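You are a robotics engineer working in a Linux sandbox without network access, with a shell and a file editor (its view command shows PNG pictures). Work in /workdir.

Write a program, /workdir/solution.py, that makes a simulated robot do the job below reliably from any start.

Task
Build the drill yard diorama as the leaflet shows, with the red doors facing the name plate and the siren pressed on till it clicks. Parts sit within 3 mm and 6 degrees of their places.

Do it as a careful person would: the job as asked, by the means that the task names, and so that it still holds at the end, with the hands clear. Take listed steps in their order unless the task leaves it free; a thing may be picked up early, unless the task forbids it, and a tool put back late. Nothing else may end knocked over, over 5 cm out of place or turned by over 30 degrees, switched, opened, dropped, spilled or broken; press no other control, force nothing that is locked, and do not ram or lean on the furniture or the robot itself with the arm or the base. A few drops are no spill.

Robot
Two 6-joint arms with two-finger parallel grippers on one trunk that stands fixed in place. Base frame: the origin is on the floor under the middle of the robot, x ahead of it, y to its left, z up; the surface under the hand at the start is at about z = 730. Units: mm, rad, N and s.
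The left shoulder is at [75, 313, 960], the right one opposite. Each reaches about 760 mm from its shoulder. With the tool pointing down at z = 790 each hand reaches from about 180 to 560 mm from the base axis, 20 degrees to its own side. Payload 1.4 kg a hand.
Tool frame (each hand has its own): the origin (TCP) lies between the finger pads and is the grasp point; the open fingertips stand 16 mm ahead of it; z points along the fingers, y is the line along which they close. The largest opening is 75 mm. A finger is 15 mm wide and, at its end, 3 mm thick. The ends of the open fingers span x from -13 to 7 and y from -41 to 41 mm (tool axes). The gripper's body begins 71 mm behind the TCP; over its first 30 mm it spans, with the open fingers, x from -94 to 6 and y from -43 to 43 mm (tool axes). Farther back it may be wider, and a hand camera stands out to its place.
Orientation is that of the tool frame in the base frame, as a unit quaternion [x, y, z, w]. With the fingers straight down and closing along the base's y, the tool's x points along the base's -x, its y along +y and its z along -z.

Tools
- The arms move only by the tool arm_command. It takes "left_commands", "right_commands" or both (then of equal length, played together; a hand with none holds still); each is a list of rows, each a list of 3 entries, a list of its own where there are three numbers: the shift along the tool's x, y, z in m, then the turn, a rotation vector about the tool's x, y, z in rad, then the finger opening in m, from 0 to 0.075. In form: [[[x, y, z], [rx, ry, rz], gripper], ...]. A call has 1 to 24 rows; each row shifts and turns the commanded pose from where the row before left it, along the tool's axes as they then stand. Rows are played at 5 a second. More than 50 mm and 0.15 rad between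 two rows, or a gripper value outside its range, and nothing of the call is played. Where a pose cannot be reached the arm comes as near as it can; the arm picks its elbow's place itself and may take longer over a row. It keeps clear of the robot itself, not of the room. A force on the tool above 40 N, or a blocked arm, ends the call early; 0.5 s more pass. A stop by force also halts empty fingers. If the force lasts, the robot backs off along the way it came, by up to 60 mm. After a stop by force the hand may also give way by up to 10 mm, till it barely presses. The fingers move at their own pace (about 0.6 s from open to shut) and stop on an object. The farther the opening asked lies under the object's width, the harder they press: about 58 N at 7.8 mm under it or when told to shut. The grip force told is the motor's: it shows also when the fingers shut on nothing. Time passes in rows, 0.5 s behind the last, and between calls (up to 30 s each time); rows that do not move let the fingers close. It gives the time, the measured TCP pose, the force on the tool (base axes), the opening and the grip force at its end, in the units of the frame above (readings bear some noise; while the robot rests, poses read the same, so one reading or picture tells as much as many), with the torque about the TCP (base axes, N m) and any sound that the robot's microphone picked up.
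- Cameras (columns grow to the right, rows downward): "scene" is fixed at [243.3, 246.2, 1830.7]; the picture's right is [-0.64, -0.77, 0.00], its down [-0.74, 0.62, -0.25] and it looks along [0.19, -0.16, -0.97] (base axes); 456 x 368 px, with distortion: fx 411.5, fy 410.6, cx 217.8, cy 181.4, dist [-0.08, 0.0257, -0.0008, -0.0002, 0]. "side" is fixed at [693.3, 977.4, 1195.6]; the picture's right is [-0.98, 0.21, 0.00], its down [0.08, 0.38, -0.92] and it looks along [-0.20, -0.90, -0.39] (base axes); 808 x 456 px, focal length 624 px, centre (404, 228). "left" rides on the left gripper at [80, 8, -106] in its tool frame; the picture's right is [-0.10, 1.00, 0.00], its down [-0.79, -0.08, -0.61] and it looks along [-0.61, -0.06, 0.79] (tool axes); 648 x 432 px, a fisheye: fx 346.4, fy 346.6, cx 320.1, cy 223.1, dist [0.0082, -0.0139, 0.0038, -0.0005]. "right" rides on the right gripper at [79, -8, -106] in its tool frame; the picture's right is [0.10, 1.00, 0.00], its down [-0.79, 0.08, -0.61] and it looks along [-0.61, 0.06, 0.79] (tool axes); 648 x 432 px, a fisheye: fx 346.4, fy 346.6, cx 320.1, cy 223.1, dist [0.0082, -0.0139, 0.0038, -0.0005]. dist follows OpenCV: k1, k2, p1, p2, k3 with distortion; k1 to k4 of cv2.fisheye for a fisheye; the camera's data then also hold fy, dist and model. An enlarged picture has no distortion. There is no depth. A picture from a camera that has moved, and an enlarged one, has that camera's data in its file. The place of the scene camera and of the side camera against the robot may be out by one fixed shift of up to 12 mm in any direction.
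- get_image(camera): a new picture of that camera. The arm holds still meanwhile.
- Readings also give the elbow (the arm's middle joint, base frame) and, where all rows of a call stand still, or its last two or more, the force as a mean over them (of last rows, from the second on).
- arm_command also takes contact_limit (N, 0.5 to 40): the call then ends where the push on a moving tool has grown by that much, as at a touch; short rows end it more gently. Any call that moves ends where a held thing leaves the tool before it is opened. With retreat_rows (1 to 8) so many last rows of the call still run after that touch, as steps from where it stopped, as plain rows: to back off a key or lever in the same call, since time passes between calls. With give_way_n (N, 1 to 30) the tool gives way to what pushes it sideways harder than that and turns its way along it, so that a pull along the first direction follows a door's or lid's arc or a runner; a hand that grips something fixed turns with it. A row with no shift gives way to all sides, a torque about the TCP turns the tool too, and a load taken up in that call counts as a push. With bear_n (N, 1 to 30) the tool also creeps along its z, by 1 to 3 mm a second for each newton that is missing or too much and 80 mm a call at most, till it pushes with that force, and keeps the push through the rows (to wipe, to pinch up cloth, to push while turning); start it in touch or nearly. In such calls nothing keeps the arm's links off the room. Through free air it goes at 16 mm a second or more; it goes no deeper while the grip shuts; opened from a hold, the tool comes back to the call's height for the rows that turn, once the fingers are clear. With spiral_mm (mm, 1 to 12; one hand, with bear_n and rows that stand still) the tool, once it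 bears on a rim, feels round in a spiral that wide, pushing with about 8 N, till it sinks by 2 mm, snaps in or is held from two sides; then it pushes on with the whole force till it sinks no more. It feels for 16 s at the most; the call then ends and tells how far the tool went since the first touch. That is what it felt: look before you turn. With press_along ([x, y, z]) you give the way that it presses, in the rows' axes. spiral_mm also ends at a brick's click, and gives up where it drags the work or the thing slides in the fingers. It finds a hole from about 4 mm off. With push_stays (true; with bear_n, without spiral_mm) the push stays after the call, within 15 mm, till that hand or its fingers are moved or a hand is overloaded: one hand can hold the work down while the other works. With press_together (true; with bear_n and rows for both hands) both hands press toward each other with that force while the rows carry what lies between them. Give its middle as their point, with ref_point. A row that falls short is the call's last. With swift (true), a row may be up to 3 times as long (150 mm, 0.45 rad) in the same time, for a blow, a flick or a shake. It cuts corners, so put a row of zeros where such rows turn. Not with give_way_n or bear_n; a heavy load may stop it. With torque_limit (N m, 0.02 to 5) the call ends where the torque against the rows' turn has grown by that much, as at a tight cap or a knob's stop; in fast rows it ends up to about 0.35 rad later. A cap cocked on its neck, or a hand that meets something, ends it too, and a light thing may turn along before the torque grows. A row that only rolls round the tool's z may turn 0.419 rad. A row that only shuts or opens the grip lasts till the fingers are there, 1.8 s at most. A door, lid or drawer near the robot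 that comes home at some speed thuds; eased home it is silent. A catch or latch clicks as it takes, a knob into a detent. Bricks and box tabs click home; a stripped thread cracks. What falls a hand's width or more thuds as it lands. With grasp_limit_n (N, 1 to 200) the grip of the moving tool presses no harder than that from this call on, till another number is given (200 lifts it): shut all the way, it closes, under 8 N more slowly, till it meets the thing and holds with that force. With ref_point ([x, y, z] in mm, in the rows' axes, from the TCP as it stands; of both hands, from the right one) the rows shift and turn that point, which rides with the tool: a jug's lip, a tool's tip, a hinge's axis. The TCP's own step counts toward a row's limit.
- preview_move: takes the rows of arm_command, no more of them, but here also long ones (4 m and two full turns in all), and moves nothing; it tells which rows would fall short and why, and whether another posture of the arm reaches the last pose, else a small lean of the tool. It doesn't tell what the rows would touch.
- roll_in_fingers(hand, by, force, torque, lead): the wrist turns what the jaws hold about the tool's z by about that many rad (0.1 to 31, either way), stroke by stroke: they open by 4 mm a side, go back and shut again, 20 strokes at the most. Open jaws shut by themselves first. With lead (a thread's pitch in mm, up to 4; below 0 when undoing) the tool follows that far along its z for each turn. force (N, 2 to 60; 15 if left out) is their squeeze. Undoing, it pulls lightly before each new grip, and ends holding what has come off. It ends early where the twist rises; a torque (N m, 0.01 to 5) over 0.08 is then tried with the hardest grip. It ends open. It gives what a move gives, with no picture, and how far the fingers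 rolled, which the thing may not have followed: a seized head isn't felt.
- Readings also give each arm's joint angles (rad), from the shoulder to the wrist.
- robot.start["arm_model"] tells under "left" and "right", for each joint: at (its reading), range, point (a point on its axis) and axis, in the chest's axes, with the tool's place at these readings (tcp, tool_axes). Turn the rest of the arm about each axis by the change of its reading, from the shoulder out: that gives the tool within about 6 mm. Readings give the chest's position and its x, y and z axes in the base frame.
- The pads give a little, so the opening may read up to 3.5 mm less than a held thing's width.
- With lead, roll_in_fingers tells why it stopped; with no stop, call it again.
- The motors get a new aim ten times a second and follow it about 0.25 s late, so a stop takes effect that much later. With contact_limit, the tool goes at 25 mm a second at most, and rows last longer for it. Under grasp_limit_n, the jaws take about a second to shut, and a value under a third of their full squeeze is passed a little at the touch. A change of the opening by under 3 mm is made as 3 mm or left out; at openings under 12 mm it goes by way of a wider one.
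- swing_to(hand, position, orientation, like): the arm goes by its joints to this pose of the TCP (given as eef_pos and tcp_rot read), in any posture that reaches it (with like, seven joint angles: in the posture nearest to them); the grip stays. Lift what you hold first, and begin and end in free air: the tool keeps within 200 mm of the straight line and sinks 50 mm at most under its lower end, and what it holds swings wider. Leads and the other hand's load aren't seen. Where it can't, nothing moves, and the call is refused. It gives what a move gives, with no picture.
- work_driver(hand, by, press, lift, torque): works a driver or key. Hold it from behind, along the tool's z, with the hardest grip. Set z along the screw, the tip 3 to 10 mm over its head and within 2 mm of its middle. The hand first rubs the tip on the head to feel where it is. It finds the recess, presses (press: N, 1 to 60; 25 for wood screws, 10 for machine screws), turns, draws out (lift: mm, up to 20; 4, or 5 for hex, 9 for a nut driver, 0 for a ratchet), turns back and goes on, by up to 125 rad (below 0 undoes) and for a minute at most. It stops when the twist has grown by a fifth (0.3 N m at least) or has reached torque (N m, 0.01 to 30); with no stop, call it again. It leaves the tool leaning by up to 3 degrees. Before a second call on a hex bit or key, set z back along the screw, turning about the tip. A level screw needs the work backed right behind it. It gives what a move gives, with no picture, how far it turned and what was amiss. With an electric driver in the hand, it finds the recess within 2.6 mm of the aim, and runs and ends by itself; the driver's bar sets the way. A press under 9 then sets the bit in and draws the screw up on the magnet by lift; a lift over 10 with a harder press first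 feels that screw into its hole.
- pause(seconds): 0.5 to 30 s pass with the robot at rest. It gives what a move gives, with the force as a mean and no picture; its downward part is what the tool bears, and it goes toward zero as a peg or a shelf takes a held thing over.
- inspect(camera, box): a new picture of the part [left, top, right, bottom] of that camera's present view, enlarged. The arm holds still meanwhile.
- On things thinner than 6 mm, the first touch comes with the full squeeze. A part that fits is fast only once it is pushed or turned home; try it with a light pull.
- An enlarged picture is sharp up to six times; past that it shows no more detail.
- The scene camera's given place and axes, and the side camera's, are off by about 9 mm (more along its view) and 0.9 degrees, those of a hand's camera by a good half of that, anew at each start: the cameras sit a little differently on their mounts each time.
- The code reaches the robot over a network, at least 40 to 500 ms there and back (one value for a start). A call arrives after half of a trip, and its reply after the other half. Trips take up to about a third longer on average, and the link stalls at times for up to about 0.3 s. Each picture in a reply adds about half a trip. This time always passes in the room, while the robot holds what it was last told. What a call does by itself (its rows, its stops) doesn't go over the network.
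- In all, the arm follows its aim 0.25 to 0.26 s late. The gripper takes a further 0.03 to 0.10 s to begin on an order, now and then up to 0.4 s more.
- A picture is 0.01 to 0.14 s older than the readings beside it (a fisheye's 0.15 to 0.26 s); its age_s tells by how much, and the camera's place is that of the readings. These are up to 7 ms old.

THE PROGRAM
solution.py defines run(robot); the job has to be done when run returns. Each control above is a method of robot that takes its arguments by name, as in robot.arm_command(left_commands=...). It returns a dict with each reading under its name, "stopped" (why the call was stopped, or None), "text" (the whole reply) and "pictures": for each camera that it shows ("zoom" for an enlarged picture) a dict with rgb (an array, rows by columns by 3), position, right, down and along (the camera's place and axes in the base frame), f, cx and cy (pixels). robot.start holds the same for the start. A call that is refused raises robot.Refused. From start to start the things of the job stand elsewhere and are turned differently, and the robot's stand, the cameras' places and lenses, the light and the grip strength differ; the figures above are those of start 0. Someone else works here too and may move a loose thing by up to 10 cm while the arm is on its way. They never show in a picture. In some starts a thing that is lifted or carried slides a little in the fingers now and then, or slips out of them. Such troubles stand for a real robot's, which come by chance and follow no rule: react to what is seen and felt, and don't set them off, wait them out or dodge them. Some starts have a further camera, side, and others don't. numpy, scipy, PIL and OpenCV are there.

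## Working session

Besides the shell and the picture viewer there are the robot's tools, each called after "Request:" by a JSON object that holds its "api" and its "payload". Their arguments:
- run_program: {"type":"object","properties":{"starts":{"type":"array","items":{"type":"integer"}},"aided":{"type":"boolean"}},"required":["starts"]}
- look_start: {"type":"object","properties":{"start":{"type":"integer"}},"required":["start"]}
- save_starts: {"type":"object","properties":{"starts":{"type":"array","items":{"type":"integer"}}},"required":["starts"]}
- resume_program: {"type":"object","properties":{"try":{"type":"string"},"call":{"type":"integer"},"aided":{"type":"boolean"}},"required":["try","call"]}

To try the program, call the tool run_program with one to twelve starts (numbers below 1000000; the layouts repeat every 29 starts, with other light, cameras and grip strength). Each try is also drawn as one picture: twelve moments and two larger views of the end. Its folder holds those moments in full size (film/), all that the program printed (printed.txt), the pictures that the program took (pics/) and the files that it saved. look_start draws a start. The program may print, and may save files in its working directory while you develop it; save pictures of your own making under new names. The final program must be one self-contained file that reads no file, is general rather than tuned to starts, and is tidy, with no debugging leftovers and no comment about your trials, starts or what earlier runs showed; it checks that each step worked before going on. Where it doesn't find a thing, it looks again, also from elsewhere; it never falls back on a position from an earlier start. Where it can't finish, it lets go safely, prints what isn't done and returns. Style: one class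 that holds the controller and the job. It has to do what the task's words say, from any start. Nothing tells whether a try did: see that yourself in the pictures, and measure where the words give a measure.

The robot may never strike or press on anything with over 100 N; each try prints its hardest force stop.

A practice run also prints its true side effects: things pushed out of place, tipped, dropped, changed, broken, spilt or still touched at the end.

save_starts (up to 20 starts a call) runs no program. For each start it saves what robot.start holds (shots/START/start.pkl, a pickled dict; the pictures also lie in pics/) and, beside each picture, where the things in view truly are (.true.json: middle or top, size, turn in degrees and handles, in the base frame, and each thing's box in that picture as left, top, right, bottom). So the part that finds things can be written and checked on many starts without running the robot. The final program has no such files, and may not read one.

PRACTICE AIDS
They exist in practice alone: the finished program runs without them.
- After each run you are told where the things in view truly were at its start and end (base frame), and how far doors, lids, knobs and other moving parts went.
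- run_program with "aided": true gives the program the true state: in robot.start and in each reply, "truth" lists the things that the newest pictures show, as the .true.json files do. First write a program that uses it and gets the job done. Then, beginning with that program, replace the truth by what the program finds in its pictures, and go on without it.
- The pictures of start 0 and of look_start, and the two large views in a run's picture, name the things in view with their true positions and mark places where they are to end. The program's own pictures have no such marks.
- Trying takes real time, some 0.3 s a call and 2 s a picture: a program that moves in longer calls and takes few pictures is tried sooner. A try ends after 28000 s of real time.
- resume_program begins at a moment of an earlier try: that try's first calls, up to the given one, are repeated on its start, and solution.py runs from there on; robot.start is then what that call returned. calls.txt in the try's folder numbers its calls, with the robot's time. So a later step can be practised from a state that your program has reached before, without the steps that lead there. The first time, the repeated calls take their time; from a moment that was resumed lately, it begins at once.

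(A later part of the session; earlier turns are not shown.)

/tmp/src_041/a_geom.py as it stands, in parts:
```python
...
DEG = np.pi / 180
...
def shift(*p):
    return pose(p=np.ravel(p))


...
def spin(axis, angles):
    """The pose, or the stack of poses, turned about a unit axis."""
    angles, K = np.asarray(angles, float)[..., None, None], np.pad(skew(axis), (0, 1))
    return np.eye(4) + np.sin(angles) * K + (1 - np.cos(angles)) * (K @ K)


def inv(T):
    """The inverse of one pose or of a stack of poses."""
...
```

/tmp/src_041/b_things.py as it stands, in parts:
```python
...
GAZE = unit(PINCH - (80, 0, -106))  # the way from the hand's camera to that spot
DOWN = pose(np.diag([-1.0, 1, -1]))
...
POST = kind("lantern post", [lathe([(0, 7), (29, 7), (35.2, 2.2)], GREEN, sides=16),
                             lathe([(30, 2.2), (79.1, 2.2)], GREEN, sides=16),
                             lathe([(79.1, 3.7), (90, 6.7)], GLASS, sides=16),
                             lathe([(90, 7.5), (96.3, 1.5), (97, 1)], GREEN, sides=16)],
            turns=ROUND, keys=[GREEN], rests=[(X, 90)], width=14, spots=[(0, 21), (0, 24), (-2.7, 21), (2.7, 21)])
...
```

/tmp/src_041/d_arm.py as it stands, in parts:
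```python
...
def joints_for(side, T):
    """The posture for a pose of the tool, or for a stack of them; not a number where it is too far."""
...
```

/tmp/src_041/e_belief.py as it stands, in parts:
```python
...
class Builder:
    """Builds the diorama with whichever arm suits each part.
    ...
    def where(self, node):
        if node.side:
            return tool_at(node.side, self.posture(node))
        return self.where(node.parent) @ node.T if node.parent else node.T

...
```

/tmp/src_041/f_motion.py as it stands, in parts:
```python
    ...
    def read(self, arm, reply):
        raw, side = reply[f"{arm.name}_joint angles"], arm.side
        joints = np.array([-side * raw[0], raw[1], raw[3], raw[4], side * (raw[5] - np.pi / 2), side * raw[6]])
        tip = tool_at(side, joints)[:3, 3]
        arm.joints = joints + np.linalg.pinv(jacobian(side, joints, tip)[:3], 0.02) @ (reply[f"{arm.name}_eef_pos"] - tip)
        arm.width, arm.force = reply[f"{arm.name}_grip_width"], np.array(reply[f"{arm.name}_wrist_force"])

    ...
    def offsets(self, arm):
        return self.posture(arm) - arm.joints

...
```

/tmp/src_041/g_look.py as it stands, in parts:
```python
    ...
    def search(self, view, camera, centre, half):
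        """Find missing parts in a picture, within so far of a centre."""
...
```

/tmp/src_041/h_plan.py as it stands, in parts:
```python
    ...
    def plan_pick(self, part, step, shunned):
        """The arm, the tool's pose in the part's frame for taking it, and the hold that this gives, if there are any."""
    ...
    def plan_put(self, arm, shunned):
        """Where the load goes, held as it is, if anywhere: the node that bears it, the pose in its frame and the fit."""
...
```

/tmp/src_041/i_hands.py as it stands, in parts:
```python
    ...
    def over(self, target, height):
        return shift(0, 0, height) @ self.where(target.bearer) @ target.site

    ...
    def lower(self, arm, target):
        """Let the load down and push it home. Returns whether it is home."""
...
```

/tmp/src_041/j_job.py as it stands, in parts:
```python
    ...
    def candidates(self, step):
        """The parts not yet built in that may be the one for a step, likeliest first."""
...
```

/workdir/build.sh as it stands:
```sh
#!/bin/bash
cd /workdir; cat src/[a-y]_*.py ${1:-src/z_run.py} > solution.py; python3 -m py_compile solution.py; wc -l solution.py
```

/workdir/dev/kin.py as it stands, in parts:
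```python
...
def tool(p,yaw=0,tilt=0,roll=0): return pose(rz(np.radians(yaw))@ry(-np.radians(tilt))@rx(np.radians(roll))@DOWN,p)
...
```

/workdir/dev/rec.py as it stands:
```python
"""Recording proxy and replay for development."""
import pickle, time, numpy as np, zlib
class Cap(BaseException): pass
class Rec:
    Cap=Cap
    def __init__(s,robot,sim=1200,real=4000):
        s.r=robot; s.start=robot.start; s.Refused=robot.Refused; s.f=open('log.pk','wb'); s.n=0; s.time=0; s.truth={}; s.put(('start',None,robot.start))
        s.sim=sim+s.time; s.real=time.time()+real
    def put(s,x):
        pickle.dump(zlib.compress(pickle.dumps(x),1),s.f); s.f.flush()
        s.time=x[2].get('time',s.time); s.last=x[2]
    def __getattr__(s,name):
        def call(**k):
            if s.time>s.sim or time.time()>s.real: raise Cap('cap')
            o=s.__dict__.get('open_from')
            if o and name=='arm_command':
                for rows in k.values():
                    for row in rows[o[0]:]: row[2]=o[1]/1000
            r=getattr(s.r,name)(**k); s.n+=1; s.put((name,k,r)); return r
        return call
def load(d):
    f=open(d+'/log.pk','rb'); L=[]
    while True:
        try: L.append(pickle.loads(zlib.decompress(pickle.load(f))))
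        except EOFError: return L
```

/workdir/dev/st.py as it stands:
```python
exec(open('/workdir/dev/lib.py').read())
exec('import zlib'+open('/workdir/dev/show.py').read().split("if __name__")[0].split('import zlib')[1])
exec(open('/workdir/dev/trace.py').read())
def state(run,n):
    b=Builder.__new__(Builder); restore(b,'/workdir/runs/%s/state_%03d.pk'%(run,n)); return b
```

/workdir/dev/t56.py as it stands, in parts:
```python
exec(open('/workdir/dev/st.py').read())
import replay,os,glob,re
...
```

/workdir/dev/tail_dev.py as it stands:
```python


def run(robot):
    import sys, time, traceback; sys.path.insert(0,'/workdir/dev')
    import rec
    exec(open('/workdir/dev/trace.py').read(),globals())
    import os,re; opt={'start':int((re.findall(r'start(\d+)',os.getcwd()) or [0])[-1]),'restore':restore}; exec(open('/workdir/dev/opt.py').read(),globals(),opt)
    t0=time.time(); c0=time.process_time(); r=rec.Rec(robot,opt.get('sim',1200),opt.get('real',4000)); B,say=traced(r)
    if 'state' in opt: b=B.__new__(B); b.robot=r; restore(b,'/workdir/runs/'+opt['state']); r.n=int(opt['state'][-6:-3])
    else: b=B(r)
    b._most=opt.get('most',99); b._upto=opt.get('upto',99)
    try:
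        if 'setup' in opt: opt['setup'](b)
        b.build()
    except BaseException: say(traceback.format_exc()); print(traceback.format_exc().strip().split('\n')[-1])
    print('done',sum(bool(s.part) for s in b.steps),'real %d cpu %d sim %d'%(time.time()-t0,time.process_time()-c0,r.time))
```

Request:
{"api": "run_program", "payload": {"starts": [418,419,420,421,422,423,424,425,426,427,428,434]}}

```text
start 418: the program ran to its end; ended at 584 s after 392 calls; force stops 0; side effects: none; picture: runs/042_start418/film.png
truly, at the start (base frame, mm): tower ground storey middle [308.0, 255.0, 768.0], turned 89.0 degrees; tower window storey middle [543.0, 116.0, 768.0], turned -31.0 degrees; tower window storey middle [520.0, 421.0, 768.0], turned -169.0 degrees; tower roof deck middle [321.0, 370.0, 754.0], turned -59.0 degrees; model pump house middle [542.0, -79.0, 767.0], turned -85.0 degrees; pump house roof middle [243.0, -18.0, 751.0], turned 179.0 degrees; model water butt middle [328.0, -291.0, 758.0], turned -88.0 degrees; model lantern post middle [442.0, -267.0, 787.0], turned -90.0 degrees; model lantern post middle [502.0, -267.0, 787.0], turned -90.0 degrees; model siren middle [384.0, -171.0, 748.0], turned 28.0 degrees; diorama base middle [412.0, 53.0, 750.0], turned -90.0 degrees; diorama project board middle [412.0, 53.0, 739.0], turned -90.0 degrees
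truly, at the end (base frame, mm): tower ground storey middle [450.0, 266.0, 783.0], turned 112.0 degrees; tower window storey middle [434.0, 311.0, 771.0], turned 111.0 degrees; tower window storey middle [416.0, 364.0, 768.0], turned -72.0 degrees; tower roof deck middle [404.0, 399.0, 768.0], turned 18.0 degrees; model pump house middle [476.0, 113.0, 781.0], turned -68.0 degrees; pump house roof middle [476.0, 113.0, 814.0], turned -68.0 degrees; model water butt middle [512.0, 45.0, 772.0], turned 176.0 degrees; model lantern post middle [234.0, 343.0, 779.0], turned 122.0 degrees; model lantern post middle [502.0, -267.0, 787.0], turned -90.0 degrees; model siren middle [399.0, 416.0, 768.0], turned -162.0 degrees; diorama project board middle [412.0, 53.0, 739.0], turned -90.0 degrees
Setback: the right arm was stopped: stopped in row 1 (right hand): the held thing left the tool; the commanded pose is now the measured one
Setback: the place for the lantern post is not to be seen
Setback: the place for the lantern post is not to be seen
Setback: the right arm does not reach that far
Setback: the right arm does not reach that far
Setback: the right arm does not reach that far
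Setback: the left arm was stopped: stopped in row 9 (left hand): the held thing left the tool; the commanded pose is now the measured one
Setback: the right arm does not reach that far
Setback: the right arm does not reach that far
Setback: the right arm does not reach that far
Not in place: lantern post, lantern post.

start 419: the program ran to its end; ended at 481 s after 349 calls; force stops 0; side effects: none; picture: runs/042_start419/film.png
truly, at the start (base frame, mm): tower ground storey middle [336.0, 249.0, 768.0], turned 57.0 degrees; tower window storey middle [384.0, 447.0, 766.0], turned -138.0 degrees; tower window storey middle [519.0, 364.0, 768.0], turned -35.0 degrees; tower roof deck middle [362.0, 348.0, 754.0], turned -90.0 degrees; model pump house middle [464.0, -344.0, 765.0], turned 119.0 degrees; pump house roof middle [276.0, -177.0, 752.0], turned 147.0 degrees; model water butt middle [357.0, -356.0, 744.0], turned -11.0 degrees; model lantern post middle [442.0, -267.0, 787.0], turned -90.0 degrees; model lantern post middle [502.0, -267.0, 787.0], turned -90.0 degrees; model siren middle [316.0, -20.0, 748.0], turned -97.0 degrees; diorama base middle [412.0, 53.0, 750.0], turned -90.0 degrees; diorama project board middle [412.0, 53.0, 739.0], turned -90.0 degrees
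truly, at the end (base frame, mm): tower ground storey middle [436.0, 125.0, 782.0], turned -90.0 degrees; tower window storey middle [435.0, 125.0, 882.0], turned 179.0 degrees; tower window storey middle [436.0, 125.0, 832.0], turned 180.0 degrees; tower roof deck middle [435.0, 125.0, 918.0], turned -1.0 degrees; model pump house middle [438.0, 25.0, 781.0], turned -90.0 degrees; pump house roof middle [438.0, 26.0, 814.0], turned 90.0 degrees; model water butt middle [446.0, -51.0, 772.0], turned 75.0 degrees; model lantern post middle [366.0, 161.0, 792.0], turned -165.0 degrees; model lantern post middle [366.0, -55.0, 792.0], turned 134.0 degrees; model siren middle [435.0, 125.0, 936.0], turned -145.0 degrees; diorama base middle [412.0, 53.0, 750.0], turned -90.0 degrees
The diorama is built.

start 420: the program ran to its end; ended at 508 s after 360 calls; force stops 0; side effects: none; picture: runs/042_start420/film.png
truly, at the start (base frame, mm): tower ground storey middle [318.0, 142.0, 768.0], turned 179.0 degrees; tower window storey middle [462.0, 320.0, 768.0], turned -90.0 degrees; tower window storey middle [613.0, 228.0, 768.0], turned -57.0 degrees; tower roof deck middle [348.0, 374.0, 754.0], turned -117.0 degrees; model pump house middle [608.0, 61.0, 767.0], turned 100.0 degrees; pump house roof middle [508.0, -139.0, 752.0], turned 174.0 degrees; model water butt middle [363.0, -193.0, 758.0], turned 114.0 degrees; model lantern post middle [492.0, -217.0, 787.0], turned -90.0 degrees; model lantern post middle [552.0, -217.0, 787.0], turned -90.0 degrees; model siren middle [323.0, 39.0, 748.0], turned -96.0 degrees; diorama base middle [462.0, 103.0, 750.0], turned -90.0 degrees; diorama project board middle [462.0, 103.0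, 739.0], turned -90.0 degrees
truly, at the end (base frame, mm): tower ground storey middle [486.0, 175.0, 782.0], turned -90.0 degrees; tower window storey middle [485.0, 174.0, 882.0], turned -90.0 degrees; tower window storey middle [486.0, 175.0, 832.0], turned 180.0 degrees; tower roof deck middle [485.0, 175.0, 918.0], turned -90.0 degrees; model pump house middle [488.0, 75.0, 781.0], turned -90.0 degrees; pump house roof middle [488.0, 75.0, 814.0], turned -90.0 degrees; model water butt middle [496.0, 0.0, 772.0], turned 112.0 degrees; model lantern post middle [416.0, 212.0, 792.0], turned -88.0 degrees; model lantern post middle [416.0, -5.0, 792.0], turned 147.0 degrees; model siren middle [485.0, 175.0, 936.0], turned -172.0 degrees
Setback: the roof is not where it was
The diorama is built.

start 421: the program ran to its end; ended at 476 s after 325 calls; force stops 0; side effects: none; picture: runs/042_start421/film.png
truly, at the start (base frame, mm): tower ground storey middle [288.0, 118.0, 768.0], turned 63.0 degrees; tower window storey middle [507.0, 377.0, 768.0], turned 148.0 degrees; tower window storey middle [563.0, 216.0, 768.0], turned -140.0 degrees; tower roof deck middle [293.0, 284.0, 754.0], turned 59.0 degrees; model pump house middle [600.0, -294.0, 764.0], turned -160.0 degrees; pump house roof middle [434.0, -207.0, 752.0], turned 9.0 degrees; model water butt middle [340.0, -393.0, 749.0], turned 52.0 degrees; model lantern post middle [442.0, -317.0, 787.0], turned -90.0 degrees; model lantern post middle [502.0, -317.0, 787.0], turned -90.0 degrees; model siren middle [317.0, -190.0, 748.0], turned 140.0 degrees; diorama base middle [412.0, 3.0, 750.0], turned -90.0 degrees; diorama project board middle [412.0, 3.0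, 739.0], turned -90.0 degrees
truly, at the end (base frame, mm): tower ground storey middle [436.0, 75.0, 782.0], turned -90.0 degrees; tower window storey middle [436.0, 74.0, 882.0], turned 180.0 degrees; tower window storey middle [436.0, 74.0, 832.0], turned 180.0 degrees; tower roof deck middle [435.0, 74.0, 918.0], turned 0.0 degrees; model pump house middle [438.0, -25.0, 781.0], turned -90.0 degrees; pump house roof middle [438.0, -25.0, 814.0], turned 90.0 degrees; model water butt middle [446.0, -101.0, 772.0], turned -54.0 degrees; model lantern post middle [366.0, 111.0, 792.0], turned -134.0 degrees; model lantern post middle [366.0, -105.0, 792.0], turned 164.0 degrees; model siren middle [435.0, 74.0, 936.0], turned 83.0 degrees; diorama base middle [412.0, 3.0, 750.0], turned -90.0 degrees; diorama project board middle [412.0, 3.0, 739.0], turned -90.0 degrees
The diorama is built.

start 422: the program ran to its end; ended at 486 s after 328 calls; force stops 0; side effects: none; picture: runs/042_start422/film.png
truly, at the start (base frame, mm): tower ground storey middle [377.0, 287.0, 768.0], turned 77.0 degrees; tower window storey middle [562.0, 351.0, 768.0], turned -78.0 degrees; tower window storey middle [465.0, 324.0, 768.0], turned 73.0 degrees; tower roof deck middle [369.0, 426.0, 754.0], turned 11.0 degrees; model pump house middle [550.0, 154.0, 767.0], turned -23.0 degrees; pump house roof middle [386.0, -136.0, 752.0], turned -123.0 degrees; model water butt middle [360.0, -294.0, 749.0], turned 59.0 degrees; model lantern post middle [442.0, -217.0, 787.0], turned -90.0 degrees; model lantern post middle [502.0, -217.0, 787.0], turned -90.0 degrees; model siren middle [257.0, -146.0, 748.0], turned 130.0 degrees; diorama base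 middle [412.0, 103.0, 750.0], turned -90.0 degrees; diorama project board middle [412.0, 103.0, 739.0], turned -90.0 degrees; diorama leaflet middle [733.0, 206.0, 863.0], turned -92.0 degrees
truly, at the end (base frame, mm): tower ground storey middle [436.0, 175.0, 782.0], turned -90.0 degrees; tower window storey middle [435.0, 175.0, 832.0], turned -90.0 degrees; tower window storey middle [435.0, 174.0, 882.0], turned -180.0 degrees; tower roof deck middle [435.0, 174.0, 918.0], turned 90.0 degrees; model pump house middle [438.0, 75.0, 781.0], turned -90.0 degrees; pump house roof middle [438.0, 75.0, 814.0], turned -90.0 degrees; model water butt middle [446.0, -1.0, 772.0], turned -80.0 degrees; model lantern post middle [366.0, 211.0, 792.0], turned -88.0 degrees; model lantern post middle [366.0, -5.0, 792.0], turned -59.0 degrees; model siren middle [435.0, 174.0, 936.0], turned 115.0 degrees; diorama base middle [412.0, 103.0, 750.0], turned -90.0 degrees
Setback: the window storey is not where it was
The diorama is built.

start 423: the program ran to its end; ended at 491 s after 350 calls; force stops 0; side effects: none; picture: runs/042_start423/film.png
truly, at the start (base frame, mm): tower ground storey middle [289.0, 266.0, 766.0], turned 55.0 degrees; tower window storey middle [619.0, 105.0, 768.0], turned 26.0 degrees; tower window storey middle [532.0, 306.0, 768.0], turned 75.0 degrees; tower roof deck middle [298.0, 54.0, 754.0], turned 99.0 degrees; model pump house middle [631.0, -201.0, 766.0], turned 113.0 degrees; pump house roof middle [469.0, -183.0, 752.0], turned -90.0 degrees; model water butt middle [359.0, -233.0, 758.0], turned 126.0 degrees; model lantern post middle [492.0, -267.0, 787.0], turned -90.0 degrees; model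 lantern post middle [552.0, -267.0, 787.0], turned -90.0 degrees; model siren middle [352.0, -168.0, 748.0], turned 26.0 degrees; diorama base middle [462.0, 53.0, 750.0], turned -90.0 degrees; diorama project board middle [462.0, 53.0, 739.0], turned -90.0 degrees
truly, at the end (base frame, mm): tower ground storey middle [486.0, 125.0, 782.0], turned -90.0 degrees; tower window storey middle [486.0, 125.0, 832.0], turned -1.0 degrees; tower window storey middle [486.0, 125.0, 882.0], turned 89.0 degrees; tower roof deck middle [486.0, 125.0, 918.0], turned 179.0 degrees; model pump house middle [488.0, 25.0, 781.0], turned -90.0 degrees; pump house roof middle [489.0, 26.0, 814.0], turned -90.0 degrees; model water butt middle [496.0, -51.0, 772.0], turned -114.0 degrees; model lantern post middle [416.0, 162.0, 792.0], turned -92.0 degrees; model lantern post middle [416.0, -55.0, 792.0], turned 149.0 degrees; model siren middle [486.0, 125.0, 936.0], turned 87.0 degrees
Setback: the right arm was stopped: stopped in row 4 (right hand): the held thing left the tool; the commanded pose is now the measured one
Setback: the pump house is not where it was
The diorama is built.

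start 424: the program ran to its end; ended at 440 s after 355 calls; force stops 0; side effects: none; picture: runs/042_start424/film.png
truly, at the start (base frame, mm): tower ground storey middle [257.0, 306.0, 768.0], turned 35.0 degrees; tower window storey middle [547.0, 138.0, 768.0], turned -63.0 degrees; tower window storey middle [494.0, 458.0, 768.0], turned -50.0 degrees; tower roof deck middle [352.0, 474.0, 754.0], turned 101.0 degrees; model pump house middle [608.0, -171.0, 763.0], turned -155.0 degrees; pump house roof middle [417.0, -112.0, 752.0], turned -90.0 degrees; model water butt middle [289.0, -222.0, 758.0], turned 88.0 degrees; model lantern post middle [442.0, -217.0, 787.0], turned -90.0 degrees; model lantern post middle [502.0, -217.0, 787.0], turned -90.0 degrees; model siren middle [264.0, 21.0, 748.0], turned -63.0 degrees; diorama base middle [412.0, 103.0, 750.0], turned -90.0 degrees; diorama project board middle [412.0, 103.0, 739.0], turned -90.0 degrees
truly, at the end (base frame, mm): tower ground storey middle [436.0, 175.0, 782.0], turned -90.0 degrees; tower window storey middle [436.0, 174.0, 832.0], turned -90.0 degrees; tower window storey middle [435.0, 174.0, 882.0], turned 90.0 degrees; tower roof deck middle [435.0, 174.0, 918.0], turned 90.0 degrees; model pump house middle [438.0, 75.0, 781.0], turned -90.0 degrees; pump house roof middle [438.0, 75.0, 814.0], turned -90.0 degrees; model water butt middle [446.0, -1.0, 772.0], turned -151.0 degrees; model lantern post middle [366.0, 211.0, 792.0], turned -15.0 degrees; model lantern post middle [366.0, -5.0, 792.0], turned -60.0 degrees; model siren middle [435.0, 174.0, 936.0], turned -49.0 degrees; diorama base middle [412.0, 103.0, 750.0], turned -90.0 degrees
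The diorama is built.

start 425: the program ran to its end; ended at 500 s after 362 calls; force stops 0; side effects: none; picture: runs/042_start425/film.png
truly, at the start (base frame, mm): tower ground storey middle [276.0, 106.0, 768.0], turned 87.0 degrees; tower window storey middle [550.0, 117.0, 768.0], turned -64.0 degrees; tower window storey middle [568.0, 317.0, 768.0], turned 15.0 degrees; tower roof deck middle [324.0, 344.0, 754.0], turned 93.0 degrees; model pump house middle [496.0, -349.0, 764.0], turned -100.0 degrees; pump house roof middle [444.0, -186.0, 752.0], turned -176.0 degrees; model water butt middle [269.0, -277.0, 758.0], turned 32.0 degrees; model lantern post middle [442.0, -267.0, 787.0], turned -90.0 degrees; model lantern post middle [502.0, -267.0, 787.0], turned -90.0 degrees; model siren middle [280.0, -80.0, 748.0], turned 136.0 degrees; diorama base middle [412.0, 53.0, 750.0], turned -90.0 degrees; diorama project board middle [412.0, 53.0, 739.0], turned -90.0 degrees
truly, at the end (base frame, mm): tower ground storey middle [436.0, 125.0, 782.0], turned -90.0 degrees; tower window storey middle [436.0, 125.0, 832.0], turned -90.0 degrees; tower window storey middle [436.0, 125.0, 882.0], turned -90.0 degrees; tower roof deck middle [436.0, 125.0, 918.0], turned -180.0 degrees; model pump house middle [438.0, 25.0, 781.0], turned -90.0 degrees; pump house roof middle [438.0, 25.0, 814.0], turned -90.0 degrees; model water butt middle [446.0, -51.0, 772.0], turned 119.0 degrees; model lantern post middle [366.0, 161.0, 792.0], turned -99.0 degrees; model lantern post middle [366.0, -55.0, 792.0], turned -18.0 degrees; model siren middle [436.0, 125.0, 936.0], turned 180.0 degrees; diorama base middle [412.0, 53.0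, 750.0], turned -90.0 degrees; diorama project board middle [412.0, 53.0, 739.0], turned -90.0 degrees
Setback: the roof deck is not where it was
Setback: the roof deck is not where it was
The diorama is built.

start 426: the program ran to its end; ended at 608 s after 336 calls; force stops 0; side effects: none; picture: runs/042_start426/film.png
truly, at the start (base frame, mm): tower ground storey middle [386.0, 179.0, 768.0], turned -2.0 degrees; tower window storey middle [594.0, 118.0, 768.0], turned 115.0 degrees; tower window storey middle [604.0, 288.0, 768.0], turned 5.0 degrees; tower roof deck middle [325.0, 3.0, 754.0], turned -175.0 degrees; model pump house middle [639.0, -31.0, 764.0], turned 89.0 degrees; pump house roof middle [298.0, -184.0, 752.0], turned 154.0 degrees; model water butt middle [337.0, -305.0, 758.0], turned -119.0 degrees; model lantern post middle [492.0, -317.0, 787.0], turned -90.0 degrees; model lantern post middle [552.0, -317.0, 787.0], turned -90.0 degrees; model siren middle [308.0, -92.0, 748.0], turned -145.0 degrees; diorama base middle [462.0, 3.0, 750.0], turned -90.0 degrees; diorama project board middle [462.0, 3.0, 739.0], turned -90.0 degrees
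truly, at the end (base frame, mm): tower ground storey middle [486.0, 75.0, 782.0], turned -90.0 degrees; tower window storey middle [486.0, 75.0, 832.0], turned 90.0 degrees; tower window storey middle [486.0, 75.0, 882.0], turned 0.0 degrees; tower roof deck middle [485.0, 75.0, 918.0], turned -90.0 degrees; model pump house middle [488.0, -25.0, 781.0], turned -90.0 degrees; pump house roof middle [488.0, -25.0, 814.0], turned 91.0 degrees; model water butt middle [496.0, -101.0, 772.0], turned -30.0 degrees; model lantern post middle [416.0, 111.0, 792.0], turned -30.0 degrees; model lantern post middle [416.0, -105.0, 792.0], turned 136.0 degrees; model siren middle [485.0, 75.0, 936.0], turned -42.0 degrees; diorama base middle [462.0, 3.0, 750.0], turned -90.0 degrees; diorama project board middle [462.0, 3.0, 739.0], turned -90.0 degrees
The diorama is built.

start 427: the program ran to its end; ended at 642 s after 468 calls; force stops 0; side effects: none; picture: runs/042_start427/film.png
truly, at the start (base frame, mm): tower ground storey middle [332.0, 129.0, 768.0], turned 115.0 degrees; tower window storey middle [650.0, -16.0, 764.0], turned -7.0 degrees; tower window storey middle [579.0, 392.0, 768.0], turned -147.0 degrees; tower roof deck middle [360.0, 307.0, 754.0], turned -46.0 degrees; model pump house middle [607.0, -135.0, 767.0], turned 115.0 degrees; pump house roof middle [330.0, -84.0, 752.0], turned 72.0 degrees; model water butt middle [390.0, -326.0, 758.0], turned -111.0 degrees; model lantern post middle [492.0, -267.0, 787.0], turned -90.0 degrees; model lantern post middle [552.0, -267.0, 787.0], turned -90.0 degrees; model siren middle [288.0, -172.0, 739.0], turned -140.0 degrees; diorama base middle [462.0, 53.0, 750.0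], turned -90.0 degrees; diorama project board middle [462.0, 53.0, 739.0], turned -90.0 degrees
truly, at the end (base frame, mm): tower ground storey middle [486.0, 125.0, 782.0], turned -91.0 degrees; tower window storey middle [486.0, 125.0, 832.0], turned -91.0 degrees; tower window storey middle [487.0, 124.0, 882.0], turned 179.0 degrees; tower roof deck middle [487.0, 124.0, 918.0], turned -1.0 degrees; model pump house middle [488.0, 25.0, 781.0], turned -90.0 degrees; pump house roof middle [489.0, 25.0, 814.0], turned 90.0 degrees; model water butt middle [496.0, -51.0, 772.0], turned 102.0 degrees; model lantern post middle [416.0, 161.0, 792.0], turned -103.0 degrees; model lantern post middle [416.0, -55.0, 792.0], turned 149.0 degrees; model siren middle [487.0, 124.0, 936.0], turned -22.0 degrees
Setback: the right arm was stopped: stopped in row 7 (right hand): the held thing left the tool; the commanded pose is now the measured one
Setback: the pump house is not where it was
The diorama is built.

start 428: the program ran to its end; ended at 406 s after 297 calls; force stops 0; side effects: none; picture: runs/042_start428/film.png
truly, at the start (base frame, mm): tower ground storey middle [268.0, 178.0, 768.0], turned -94.0 degrees; tower window storey middle [536.0, -21.0, 768.0], turned -153.0 degrees; tower window storey middle [537.0, 129.0, 768.0], turned 155.0 degrees; tower roof deck middle [253.0, 26.0, 754.0], turned 62.0 degrees; model pump house middle [556.0, -183.0, 767.0], turned -92.0 degrees; pump house roof middle [417.0, -212.0, 752.0], turned -90.0 degrees; model water butt middle [355.0, -266.0, 758.0], turned 115.0 degrees; model lantern post middle [442.0, -317.0, 787.0], turned -90.0 degrees; model lantern post middle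 [502.0, -317.0, 787.0], turned -90.0 degrees; model siren middle [312.0, -121.0, 748.0], turned -37.0 degrees; diorama base middle [412.0, 3.0, 750.0], turned -90.0 degrees; diorama project board middle [412.0, 3.0, 739.0], turned -90.0 degrees; diorama leaflet middle [736.0, 44.0, 863.0], turned -85.0 degrees
truly, at the end (base frame, mm): tower ground storey middle [436.0, 75.0, 782.0], turned -90.0 degrees; tower window storey middle [436.0, 75.0, 882.0], turned -180.0 degrees; tower window storey middle [437.0, 75.0, 832.0], turned 90.0 degrees; tower roof deck middle [436.0, 75.0, 918.0], turned 90.0 degrees; model pump house middle [438.0, -25.0, 781.0], turned -90.0 degrees; pump house roof middle [437.0, -26.0, 814.0], turned -90.0 degrees; model water butt middle [446.0, -101.0, 772.0], turned 41.0 degrees; model lantern post middle [366.0, 111.0, 792.0], turned -134.0 degrees; model lantern post middle [366.0, -105.0, 792.0], turned -30.0 degrees; model siren middle [436.0, 75.0, 936.0], turned -110.0 degrees; diorama base middle [412.0, 3.0, 750.0], turned -90.0 degrees; diorama project board middle [412.0, 3.0, 739.0], turned -90.0 degrees
The diorama is built.

start 434: the program ran to its end; ended at 466 s after 325 calls; force stops 0; side effects: none; picture: runs/042_start434/film.png
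truly, at the start (base frame, mm): tower ground storey middle [412.0, 303.0, 768.0], turned -90.0 degrees; tower window storey middle [636.0, 338.0, 765.0], turned 177.0 degrees; tower window storey middle [621.0, 181.0, 768.0], turned -126.0 degrees; tower roof deck middle [319.0, 332.0, 754.0], turned -140.0 degrees; model pump house middle [644.0, -36.0, 763.0], turned -85.0 degrees; pump house roof middle [298.0, 12.0, 752.0], turned 106.0 degrees; model water butt middle [382.0, -215.0, 758.0], turned -168.0 degrees; model lantern post middle [492.0, -217.0, 787.0], turned -90.0 degrees; model lantern post middle [552.0, -217.0, 787.0], turned -90.0 degrees; model siren middle [314.0, -111.0, 748.0], turned 69.0 degrees; diorama base middle [462.0, 103.0, 750.0], turned -90.0 degrees; diorama project board middle [462.0, 103.0, 739.0], turned -90.0 degrees
truly, at the end (base frame, mm): tower ground storey middle [486.0, 175.0, 782.0], turned -90.0 degrees; tower window storey middle [485.0, 174.0, 882.0], turned -180.0 degrees; tower window storey middle [485.0, 174.0, 832.0], turned -180.0 degrees; tower roof deck middle [485.0, 174.0, 918.0], turned -90.0 degrees; model pump house middle [488.0, 75.0, 781.0], turned -90.0 degrees; pump house roof middle [488.0, 75.0, 814.0], turned 90.0 degrees; model water butt middle [496.0, -1.0, 772.0], turned -65.0 degrees; model lantern post middle [416.0, 211.0, 792.0], turned -90.0 degrees; model lantern post middle [416.0, -5.0, 792.0], turned 149.0 degrees; model siren middle [485.0, 174.0, 936.0], turned -6.0 degrees
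The diorama is built.
```

View /workdir/runs/042_start418/film.png

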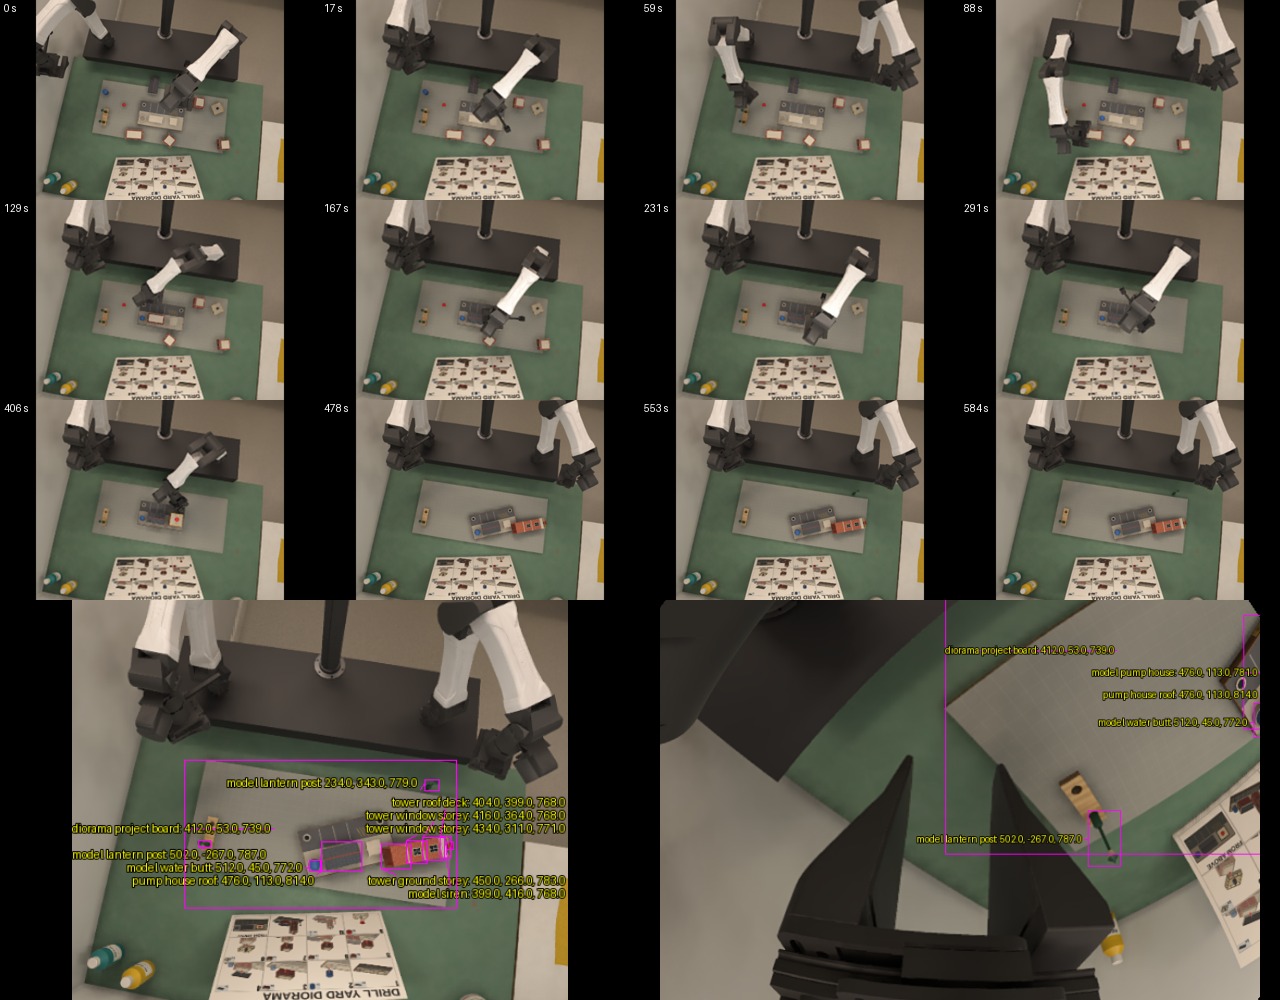

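```bash
cd /workdir; ls runs/042_start418; ls runs/042_start418/pics | wc -l; ls runs/042_start418/pics | grep png | tail -60 | tr '\n' ' '; echo; ls runs/042_start418/film; tail -3 runs/042_start418/calls.txt
```

```text
calls.txt
film
film.png
pics
printed.txt
solution.py
376
314_left.png 315_zoom.png 317_left.png 318_zoom.png 320_left.png 321_zoom.png 323_left.png 324_zoom.png 326_left.png 327_zoom.png 330_left.png 331_zoom.png 333_left.png 334_zoom.png 336_left.png 337_zoom.png 339_left.png 340_zoom.png 342_left.png 343_zoom.png 345_left.png 346_zoom.png 349_left.png 350_zoom.png 353_left.png 354_zoom.png 358_scene.png 359_zoom.png 361_left.png 362_left.png 365_left.png 366_zoom.png 370_scene.png 371_zoom.png 373_left.png 374_left.png 379_scene.png 380_zoom.png 382_left.png 383_left.png 388_scene.png 389_zoom.png 391_left.png 392_left.png 397_scene.png 398_zoom.png 400_left.png 401_left.png 406_scene.png 407_zoom.png 409_left.png 410_left.png 415_scene.png 416_zoom.png 418_left.png 419_left.png 424_scene.png 425_zoom.png 427_left.png 428_left.png 
00_0s.png
01_17s.png
02_59s.png
03_88s.png
04_129s.png
05_167s.png
06_231s.png
07_291s.png
08_406s.png
09_478s.png
10_553s.png
11_584s.png
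390 579.3 s arm_command
391 581.3 s arm_command
392 583.9 s arm_command
```

```bash
cd /workdir/runs/042_start418; python3 - <<'EOF'
import cv2,glob,numpy as np,json
fs=sorted(glob.glob('pics/*.png')); names=[f[5:-4] for f in fs]
print([n for n in names if 270<int(n[:3])<315])
pick=['326_left','333_left','339_left','345_left','349_left','353_left','359_zoom','361_left','365_left']
ims=[]
for n in pick:
    im=cv2.resize(cv2.imread('pics/%s.png'%n),(432,288)); cv2.putText(im,n,(4,16),0,.5,(0,255,255),1); ims.append(im)
cv2.imwrite('/tmp/s.png',np.vstack([np.hstack(ims[i:i+3]) for i in (0,3,6)]))
print(open('pics/353_left.json').read()[:600])
EOF
awk '$1>=296 && $1<=336 {printf "%s %s %s; ",$1,$2,substr($4,1,3)}' calls.txt
```

```text
['278_left', '280_left', '282_left', '289_left', '290_zoom', '292_left', '293_zoom', '295_left', '296_zoom', '298_left', '299_zoom', '301_left', '302_zoom', '305_left', '306_zoom', '308_left', '309_zoom', '311_left', '312_zoom', '314_left']
{"position": [418.6, 206.3, 916.3], "right": [0.6606, -0.7486, -0.0559], "down": [-0.6436, -0.6031, 0.4713], "along": [-0.3865, -0.2753, -0.8802], "f": 346.4, "cx": 320.1, "cy": 223.1, "fy": 346.6, "dist": [0.0082, -0.0139, 0.0038, -0.0005], "model": "fisheye", "age_s": 0.183}
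296 409.0 ins; 297 410.5 arm; 298 410.6 get; 299 411.1 ins; 300 412.9 arm; 301 413.0 get; 302 413.5 ins; 303 415.6 arm; 304 415.7 get; 305 416.2 ins; 306 420.0 arm; 307 420.1 get; 308 420.6 ins; 309 430.0 arm; 310 430.1 get; 311 430.6 ins; 312 439.4 arm; 313 442.8 arm; 314 442.9 get; 315 443.6 ins; 316 445.2 arm; 317 450.9 arm; 318 451.7 arm; 319 451.8 get; 320 452.5 ins; 321 456.2 arm; 322 456.3 get; 323 457.1 get; 324 461.2 arm; 325 470.6 arm; 326 470.6 get; 327 471.2 ins; 328 472.9 arm; 329 477.4 arm; 330 477.5 get; 331 478.2 ins; 332 482.0 arm; 333 482.1 get; 334 482.8 get; 335 486.6 arm; 336 488.9 arm; 
```

View /tmp/s.png

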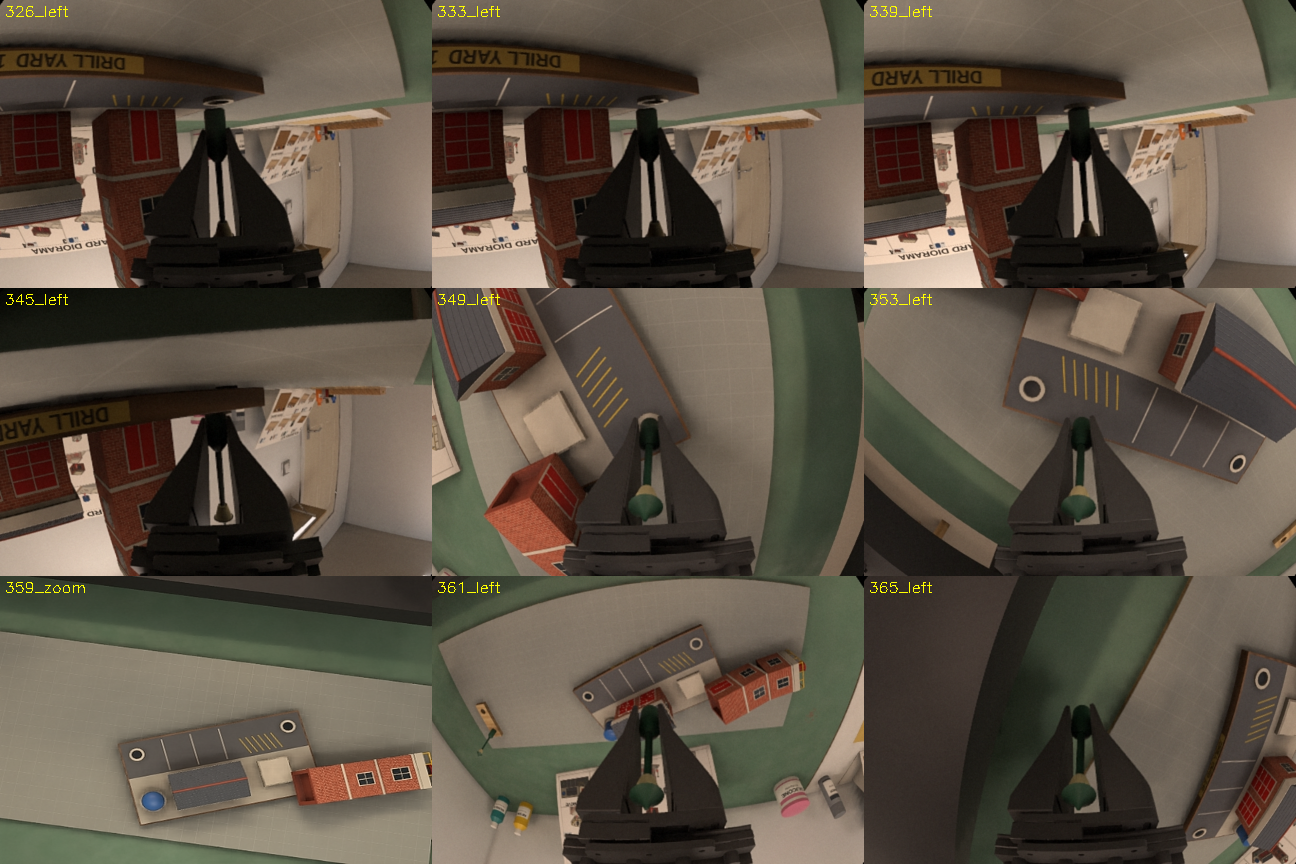

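```bash
cd /workdir/runs/042_start418; python3 - <<'EOF'
import cv2,glob,numpy as np,json
fs=sorted(glob.glob('pics/*_left.json'))
C=np.array([[-0.10,1.0,0],[-0.79,-0.08,-0.61],[-0.61,-0.06,0.79]]).T; u,_,v=np.linalg.svd(C); C=u@v
for f in fs:
    if not 288<int(f[5:8])<356: continue
    j=json.load(open(f)); R=np.array([j['right'],j['down'],j['along']]).T@C.T; p=np.array(j['position'])-R@[80,8,-106]
    print(f[5:8],'cam',np.round(j['position']),'pinch',(p+R@[0,0,13]).round(),'z',R[:,2].round(2),'gaze z %.2f'%j['along'][2])
pick=['305_left','308_left','314_left','317_left','320_left','323_left','340_zoom','342_left','343_zoom','346_zoom']
ims=[]
for n in pick:
    im=cv2.resize(cv2.imread('pics/%s.png'%n),(300,220)); cv2.putText(im,n,(4,16),0,.5,(0,255,255),1); ims.append(im)
cv2.imwrite('/tmp/s.png',np.vstack([np.hstack(ims[i:i+5]) for i in (0,5)]))
print([f[5:-4] for f in sorted(glob.glob('pics/*_right.png'))][-14:])
EOF
```

```text
289 cam [334. 407. 919.] pinch [338. 383. 777.] z [-0.1  -0.68 -0.73] gaze z -0.99
292 cam [258.  60. 805.] pinch [361. 157. 781.] z [ 0.48  0.54 -0.69] gaze z -0.11
295 cam [261.  60. 794.] pinch [365. 156. 771.] z [ 0.49  0.54 -0.69] gaze z -0.10
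298 cam [260.  65. 790.] pinch [365. 161. 771.] z [ 0.5   0.56 -0.66] gaze z -0.07
301 cam [261.  65. 790.] pinch [366. 161. 772.] z [ 0.5   0.56 -0.66] gaze z -0.07
305 cam [262.  64. 791.] pinch [367. 161. 773.] z [ 0.51  0.57 -0.65] gaze z -0.06
308 cam [262.  66. 791.] pinch [367. 161. 773.] z [ 0.51  0.57 -0.65] gaze z -0.06
311 cam [260.  68. 786.] pinch [365. 164. 769.] z [ 0.5   0.58 -0.65] gaze z -0.06
314 cam [267.  66. 769.] pinch [371. 165. 768.] z [ 0.55  0.62 -0.56] gaze z 0.05
317 cam [262.  63. 783.] pinch [366. 161. 770.] z [ 0.52  0.58 -0.63] gaze z -0.03
320 cam [260.  65. 777.] pinch [364. 164. 773.] z [ 0.54  0.61 -0.58] gaze z 0.04
323 cam [264.  60. 791.] pinch [368. 157. 773.] z [ 0.51  0.56 -0.65] gaze z -0.06
326 cam [262.  64. 791.] pinch [365. 162. 774.] z [ 0.5   0.57 -0.65] gaze z -0.06
330 cam [266.  62. 790.] pinch [368. 161. 774.] z [ 0.5   0.57 -0.65] gaze z -0.05
333 cam [264.  62. 790.] pinch [367. 161. 773.] z [ 0.5   0.57 -0.65] gaze z -0.06
336 cam [262.  63. 791.] pinch [367. 161. 774.] z [ 0.5   0.57 -0.65] gaze z -0.06
339 cam [261.  66. 786.] pinch [365. 163. 769.] z [ 0.49  0.58 -0.65] gaze z -0.06
342 cam [261.  71. 783.] pinch [367. 166. 767.] z [ 0.52  0.56 -0.65] gaze z -0.05
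345 cam [261.  72. 751.] pinch [368. 168. 756.] z [ 0.59  0.62 -0.52] gaze z 0.10
349 cam [351. 190. 920.] pinch [360. 208. 778.] z [ 0.01 -0.45 -0.89] gaze z -0.98
353 cam [419. 206. 916.] pinch [369. 172. 786.] z [ 0.09  0.15 -0.98] gaze z -0.88
['060_right', '066_right', '071_right', '073_right', '078_right', '081_right', '083_right', '085_right', '088_right', '090_right', '095_right', '263_right', '265_right', '269_right']
```

View /tmp/s.png

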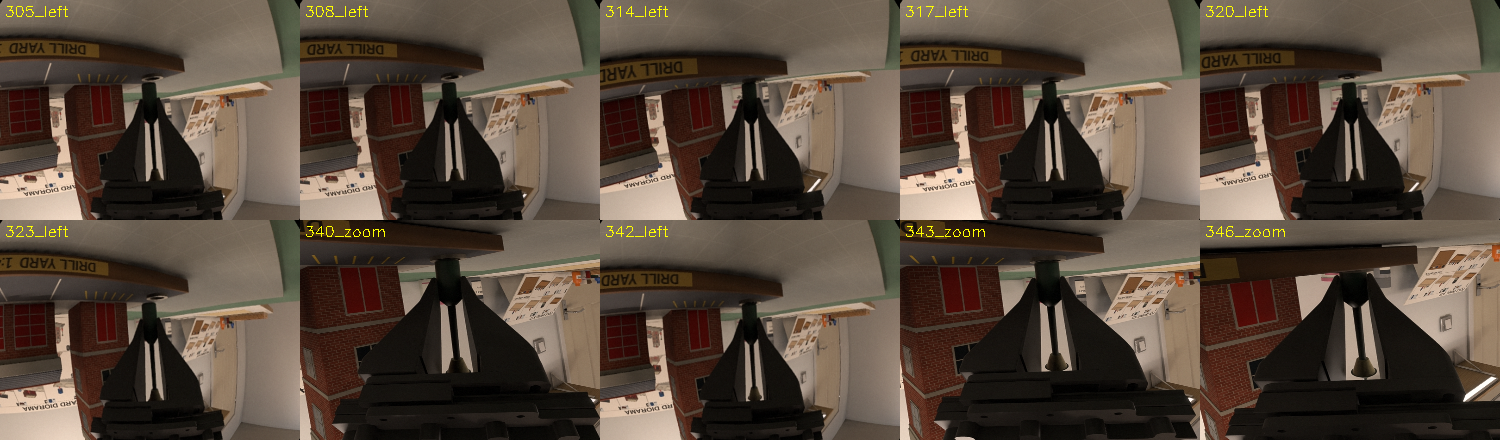

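```bash
cd /workdir
cat > dev/t57.py <<'EOF'
import sys,glob,re,os; sys.path.insert(0,'/workdir/dev')
import rec,numpy as np,collections
rows=[]
for d in sorted(glob.glob('/workdir/runs/0[23]*')):
    if int(d[14:17])<24 or not os.path.exists(d+'/trace.txt'): continue
    L=open(d+'/trace.txt').read().split('\n'); pics={}
    for f in glob.glob(d+'/log.pk'): pass
    kind=None; ev=[]
    for i,l in enumerate(L):
        m=re.search(r'\d  pick (\S+ ?\S*)',l)
        if m: kind=m.group(1).split()[0]
        if re.search(r'\d +-> (base|board|roof deck|pump|window|ground)',l): tgt=l.split('->')[1].split('[')[0].strip()
        if re.search(r'\d +lower ',l) and kind in('lantern','siren','water') and tgt!='board':
            nxt=next((x for x in L[i+1:] if re.search(r'\d +(release|aim|plan_put|!!|lower) ',x+' ')),'')
            ev.append((kind,int(l.split()[0]),'release' in nxt))
    if not ev: continue
    try: G=rec.load(d)
    except Exception: continue
    off=int(L[0].split()[0]) if int(L[0].split()[0])>30 else 0
    for kind,n,ok in ev:
        k=n-off
        while k>0 and G[k][0]!='get_image': k-=1
        p=list(G[k][2]['pictures'].values())[0]
        rows.append((kind,p['along'][2],ok))
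for kind in ('lantern','siren','water'):
    for lo,hi in ((-1.1,-.9),(-.9,-.7),(-.7,-.5),(-.5,-.3),(-.3,-.15),(-.15,1)):
        r=[ok for k,g,ok in rows if k==kind and lo<=g<hi]
        if r: print(kind,(lo,hi),sum(r),'of',len(r))
EOF
timeout 560 python3 dev/t57.py; python3 - <<'EOF'
exec(open('/workdir/dev/lib.py').read())
for s in (1,-1): print(joints_for(s, shift(320, 50 + 90 * s, 1000) @ DOWN).round(2))
EOF
echo 'sim=1900; real=7000; most=14' > dev/opt.py; ./build.sh dev/tail_dev.py
```

```text
lantern (-1.1, -0.9) 31 of 35
lantern (-0.7, -0.5) 3 of 4
lantern (-0.5, -0.3) 1 of 3
lantern (-0.3, -0.15) 10 of 13
lantern (-0.15, 1) 22 of 39
siren (-0.9, -0.7) 5 of 5
siren (-0.7, -0.5) 15 of 17
siren (-0.5, -0.3) 8 of 9
siren (-0.3, -0.15) 2 of 3
siren (-0.15, 1) 3 of 8
water (-1.1, -0.9) 1 of 1
water (-0.9, -0.7) 31 of 39
water (-0.7, -0.5) 1 of 1
water (-0.5, -0.3) 4 of 4
water (-0.15, 1) 8 of 8
[-0.48  0.28  1.43  1.44 -0.    0.48]
[ 0.71  0.53  1.07  1.54 -0.   -0.71]
2080 solution.py
```

```bash
cd /workdir; cat > dev/t58.py <<'EOF'
exec(open('/workdir/dev/st.py').read())
import glob,re,os
P=lambda *a: (sys.stdout.write(" ".join(map(str,a))+"\n"),sys.stdout.flush())
old=Builder.put_costs
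def variant(w):
    def put_costs(self,arm,part,places,holds,least=1.2):
        c=old(self,arm,part,places,holds,least)
        tools=places[:,None,None]@part.sort.turns[:,None]@holds
        if part.sort is POST: c+=w*np.maximum(tools[...,2,:3]@GAZE+0.25,0)*(places[:,2,2]>.9)[:,None,None]
        return c
    return put_costs
seen=set()
for d in sorted(glob.glob('/workdir/runs/03[24]_*')):
    L=open(d+'/trace.txt').read().split('\n')
    ns=[int(l.split()[0]) for l in L if re.search(r'\d  pick lantern',l)]
    if not ns or not os.path.exists(d+'/state_%03d.pk'%ns[0]): continue
    b=state(d.split('/')[-1],ns[0]); key=tuple(np.round((b.where(b.base)[:2,3]-(12,3))/50).astype(int).tolist())
    if key in seen: continue
    seen.add(key); out=[]
    for w in (0,30):
        Builder.put_costs=variant(w); b=state(d.split('/')[-1],ns[0]); step=b.steps[8]; part=b.candidates(step)[0]
        arm,take,hold=b.plan_pick(part,step,[]); gp=(b.where(part)@take)[2,:3]@GAZE
        arm.load,arm.step,arm.hold=part,step,inv(hold); T=b.where(part); part.T=inv(hold); part.parent=arm
        arm.joints=joints_for(arm.side,shift(0,0,24)@T@hold)-b.offsets(arm)
        t=b.plan_put(arm,[]); tool=b.over(t,0)@hold
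        out.append('%s pick %.2f put %.2f at %s'%(arm.name,gp,tool[2,:3]@GAZE,b.over(t,0)[:2,3].round()))
    P(key,' | '.join(out))
for s in (1,-1): P(joints_for(s, shift(300, 50 + 90 * s, 1000) @ spin(Y,-10*DEG) @ DOWN).round(2))
EOF
timeout 570 python3 dev/t58.py
```

```text
(10, 2) right pick -0.08 put -0.08 at [456. 223.] | right pick -0.21 put -0.21 at [456. 223.]
(8, 2) left pick -0.20 put -0.20 at [369. 214.] | right pick -1.00 put -1.00 at [369. 214.]
(9, 0) right pick -0.98 put -0.98 at [415.  99.] | right pick -0.98 put -0.98 at [415.  99.]
(9, 2) right pick -0.21 put -0.21 at [418. 211.] | right pick -0.21 put -0.21 at [418. 211.]
(8, 1) right pick -1.00 put -1.00 at [364. 164.] | right pick -1.00 put -1.00 at [364. 164.]
(9, 1) right pick -0.33 put -0.33 at [414. 160.] | right pick -0.33 put -0.33 at [414. 160.]
(10, 1) right pick -0.21 put -0.20 at [463. 160.] | right pick -0.21 put -0.20 at [463. 160.]
(8, 0) right pick -0.34 put -0.33 at [362. 106.] | right pick -0.34 put -0.33 at [362. 106.]
[-0.56  0.07  1.66  1.27  0.09  0.55]
[ 0.8   0.33  1.34  1.35 -0.12 -0.79]
```

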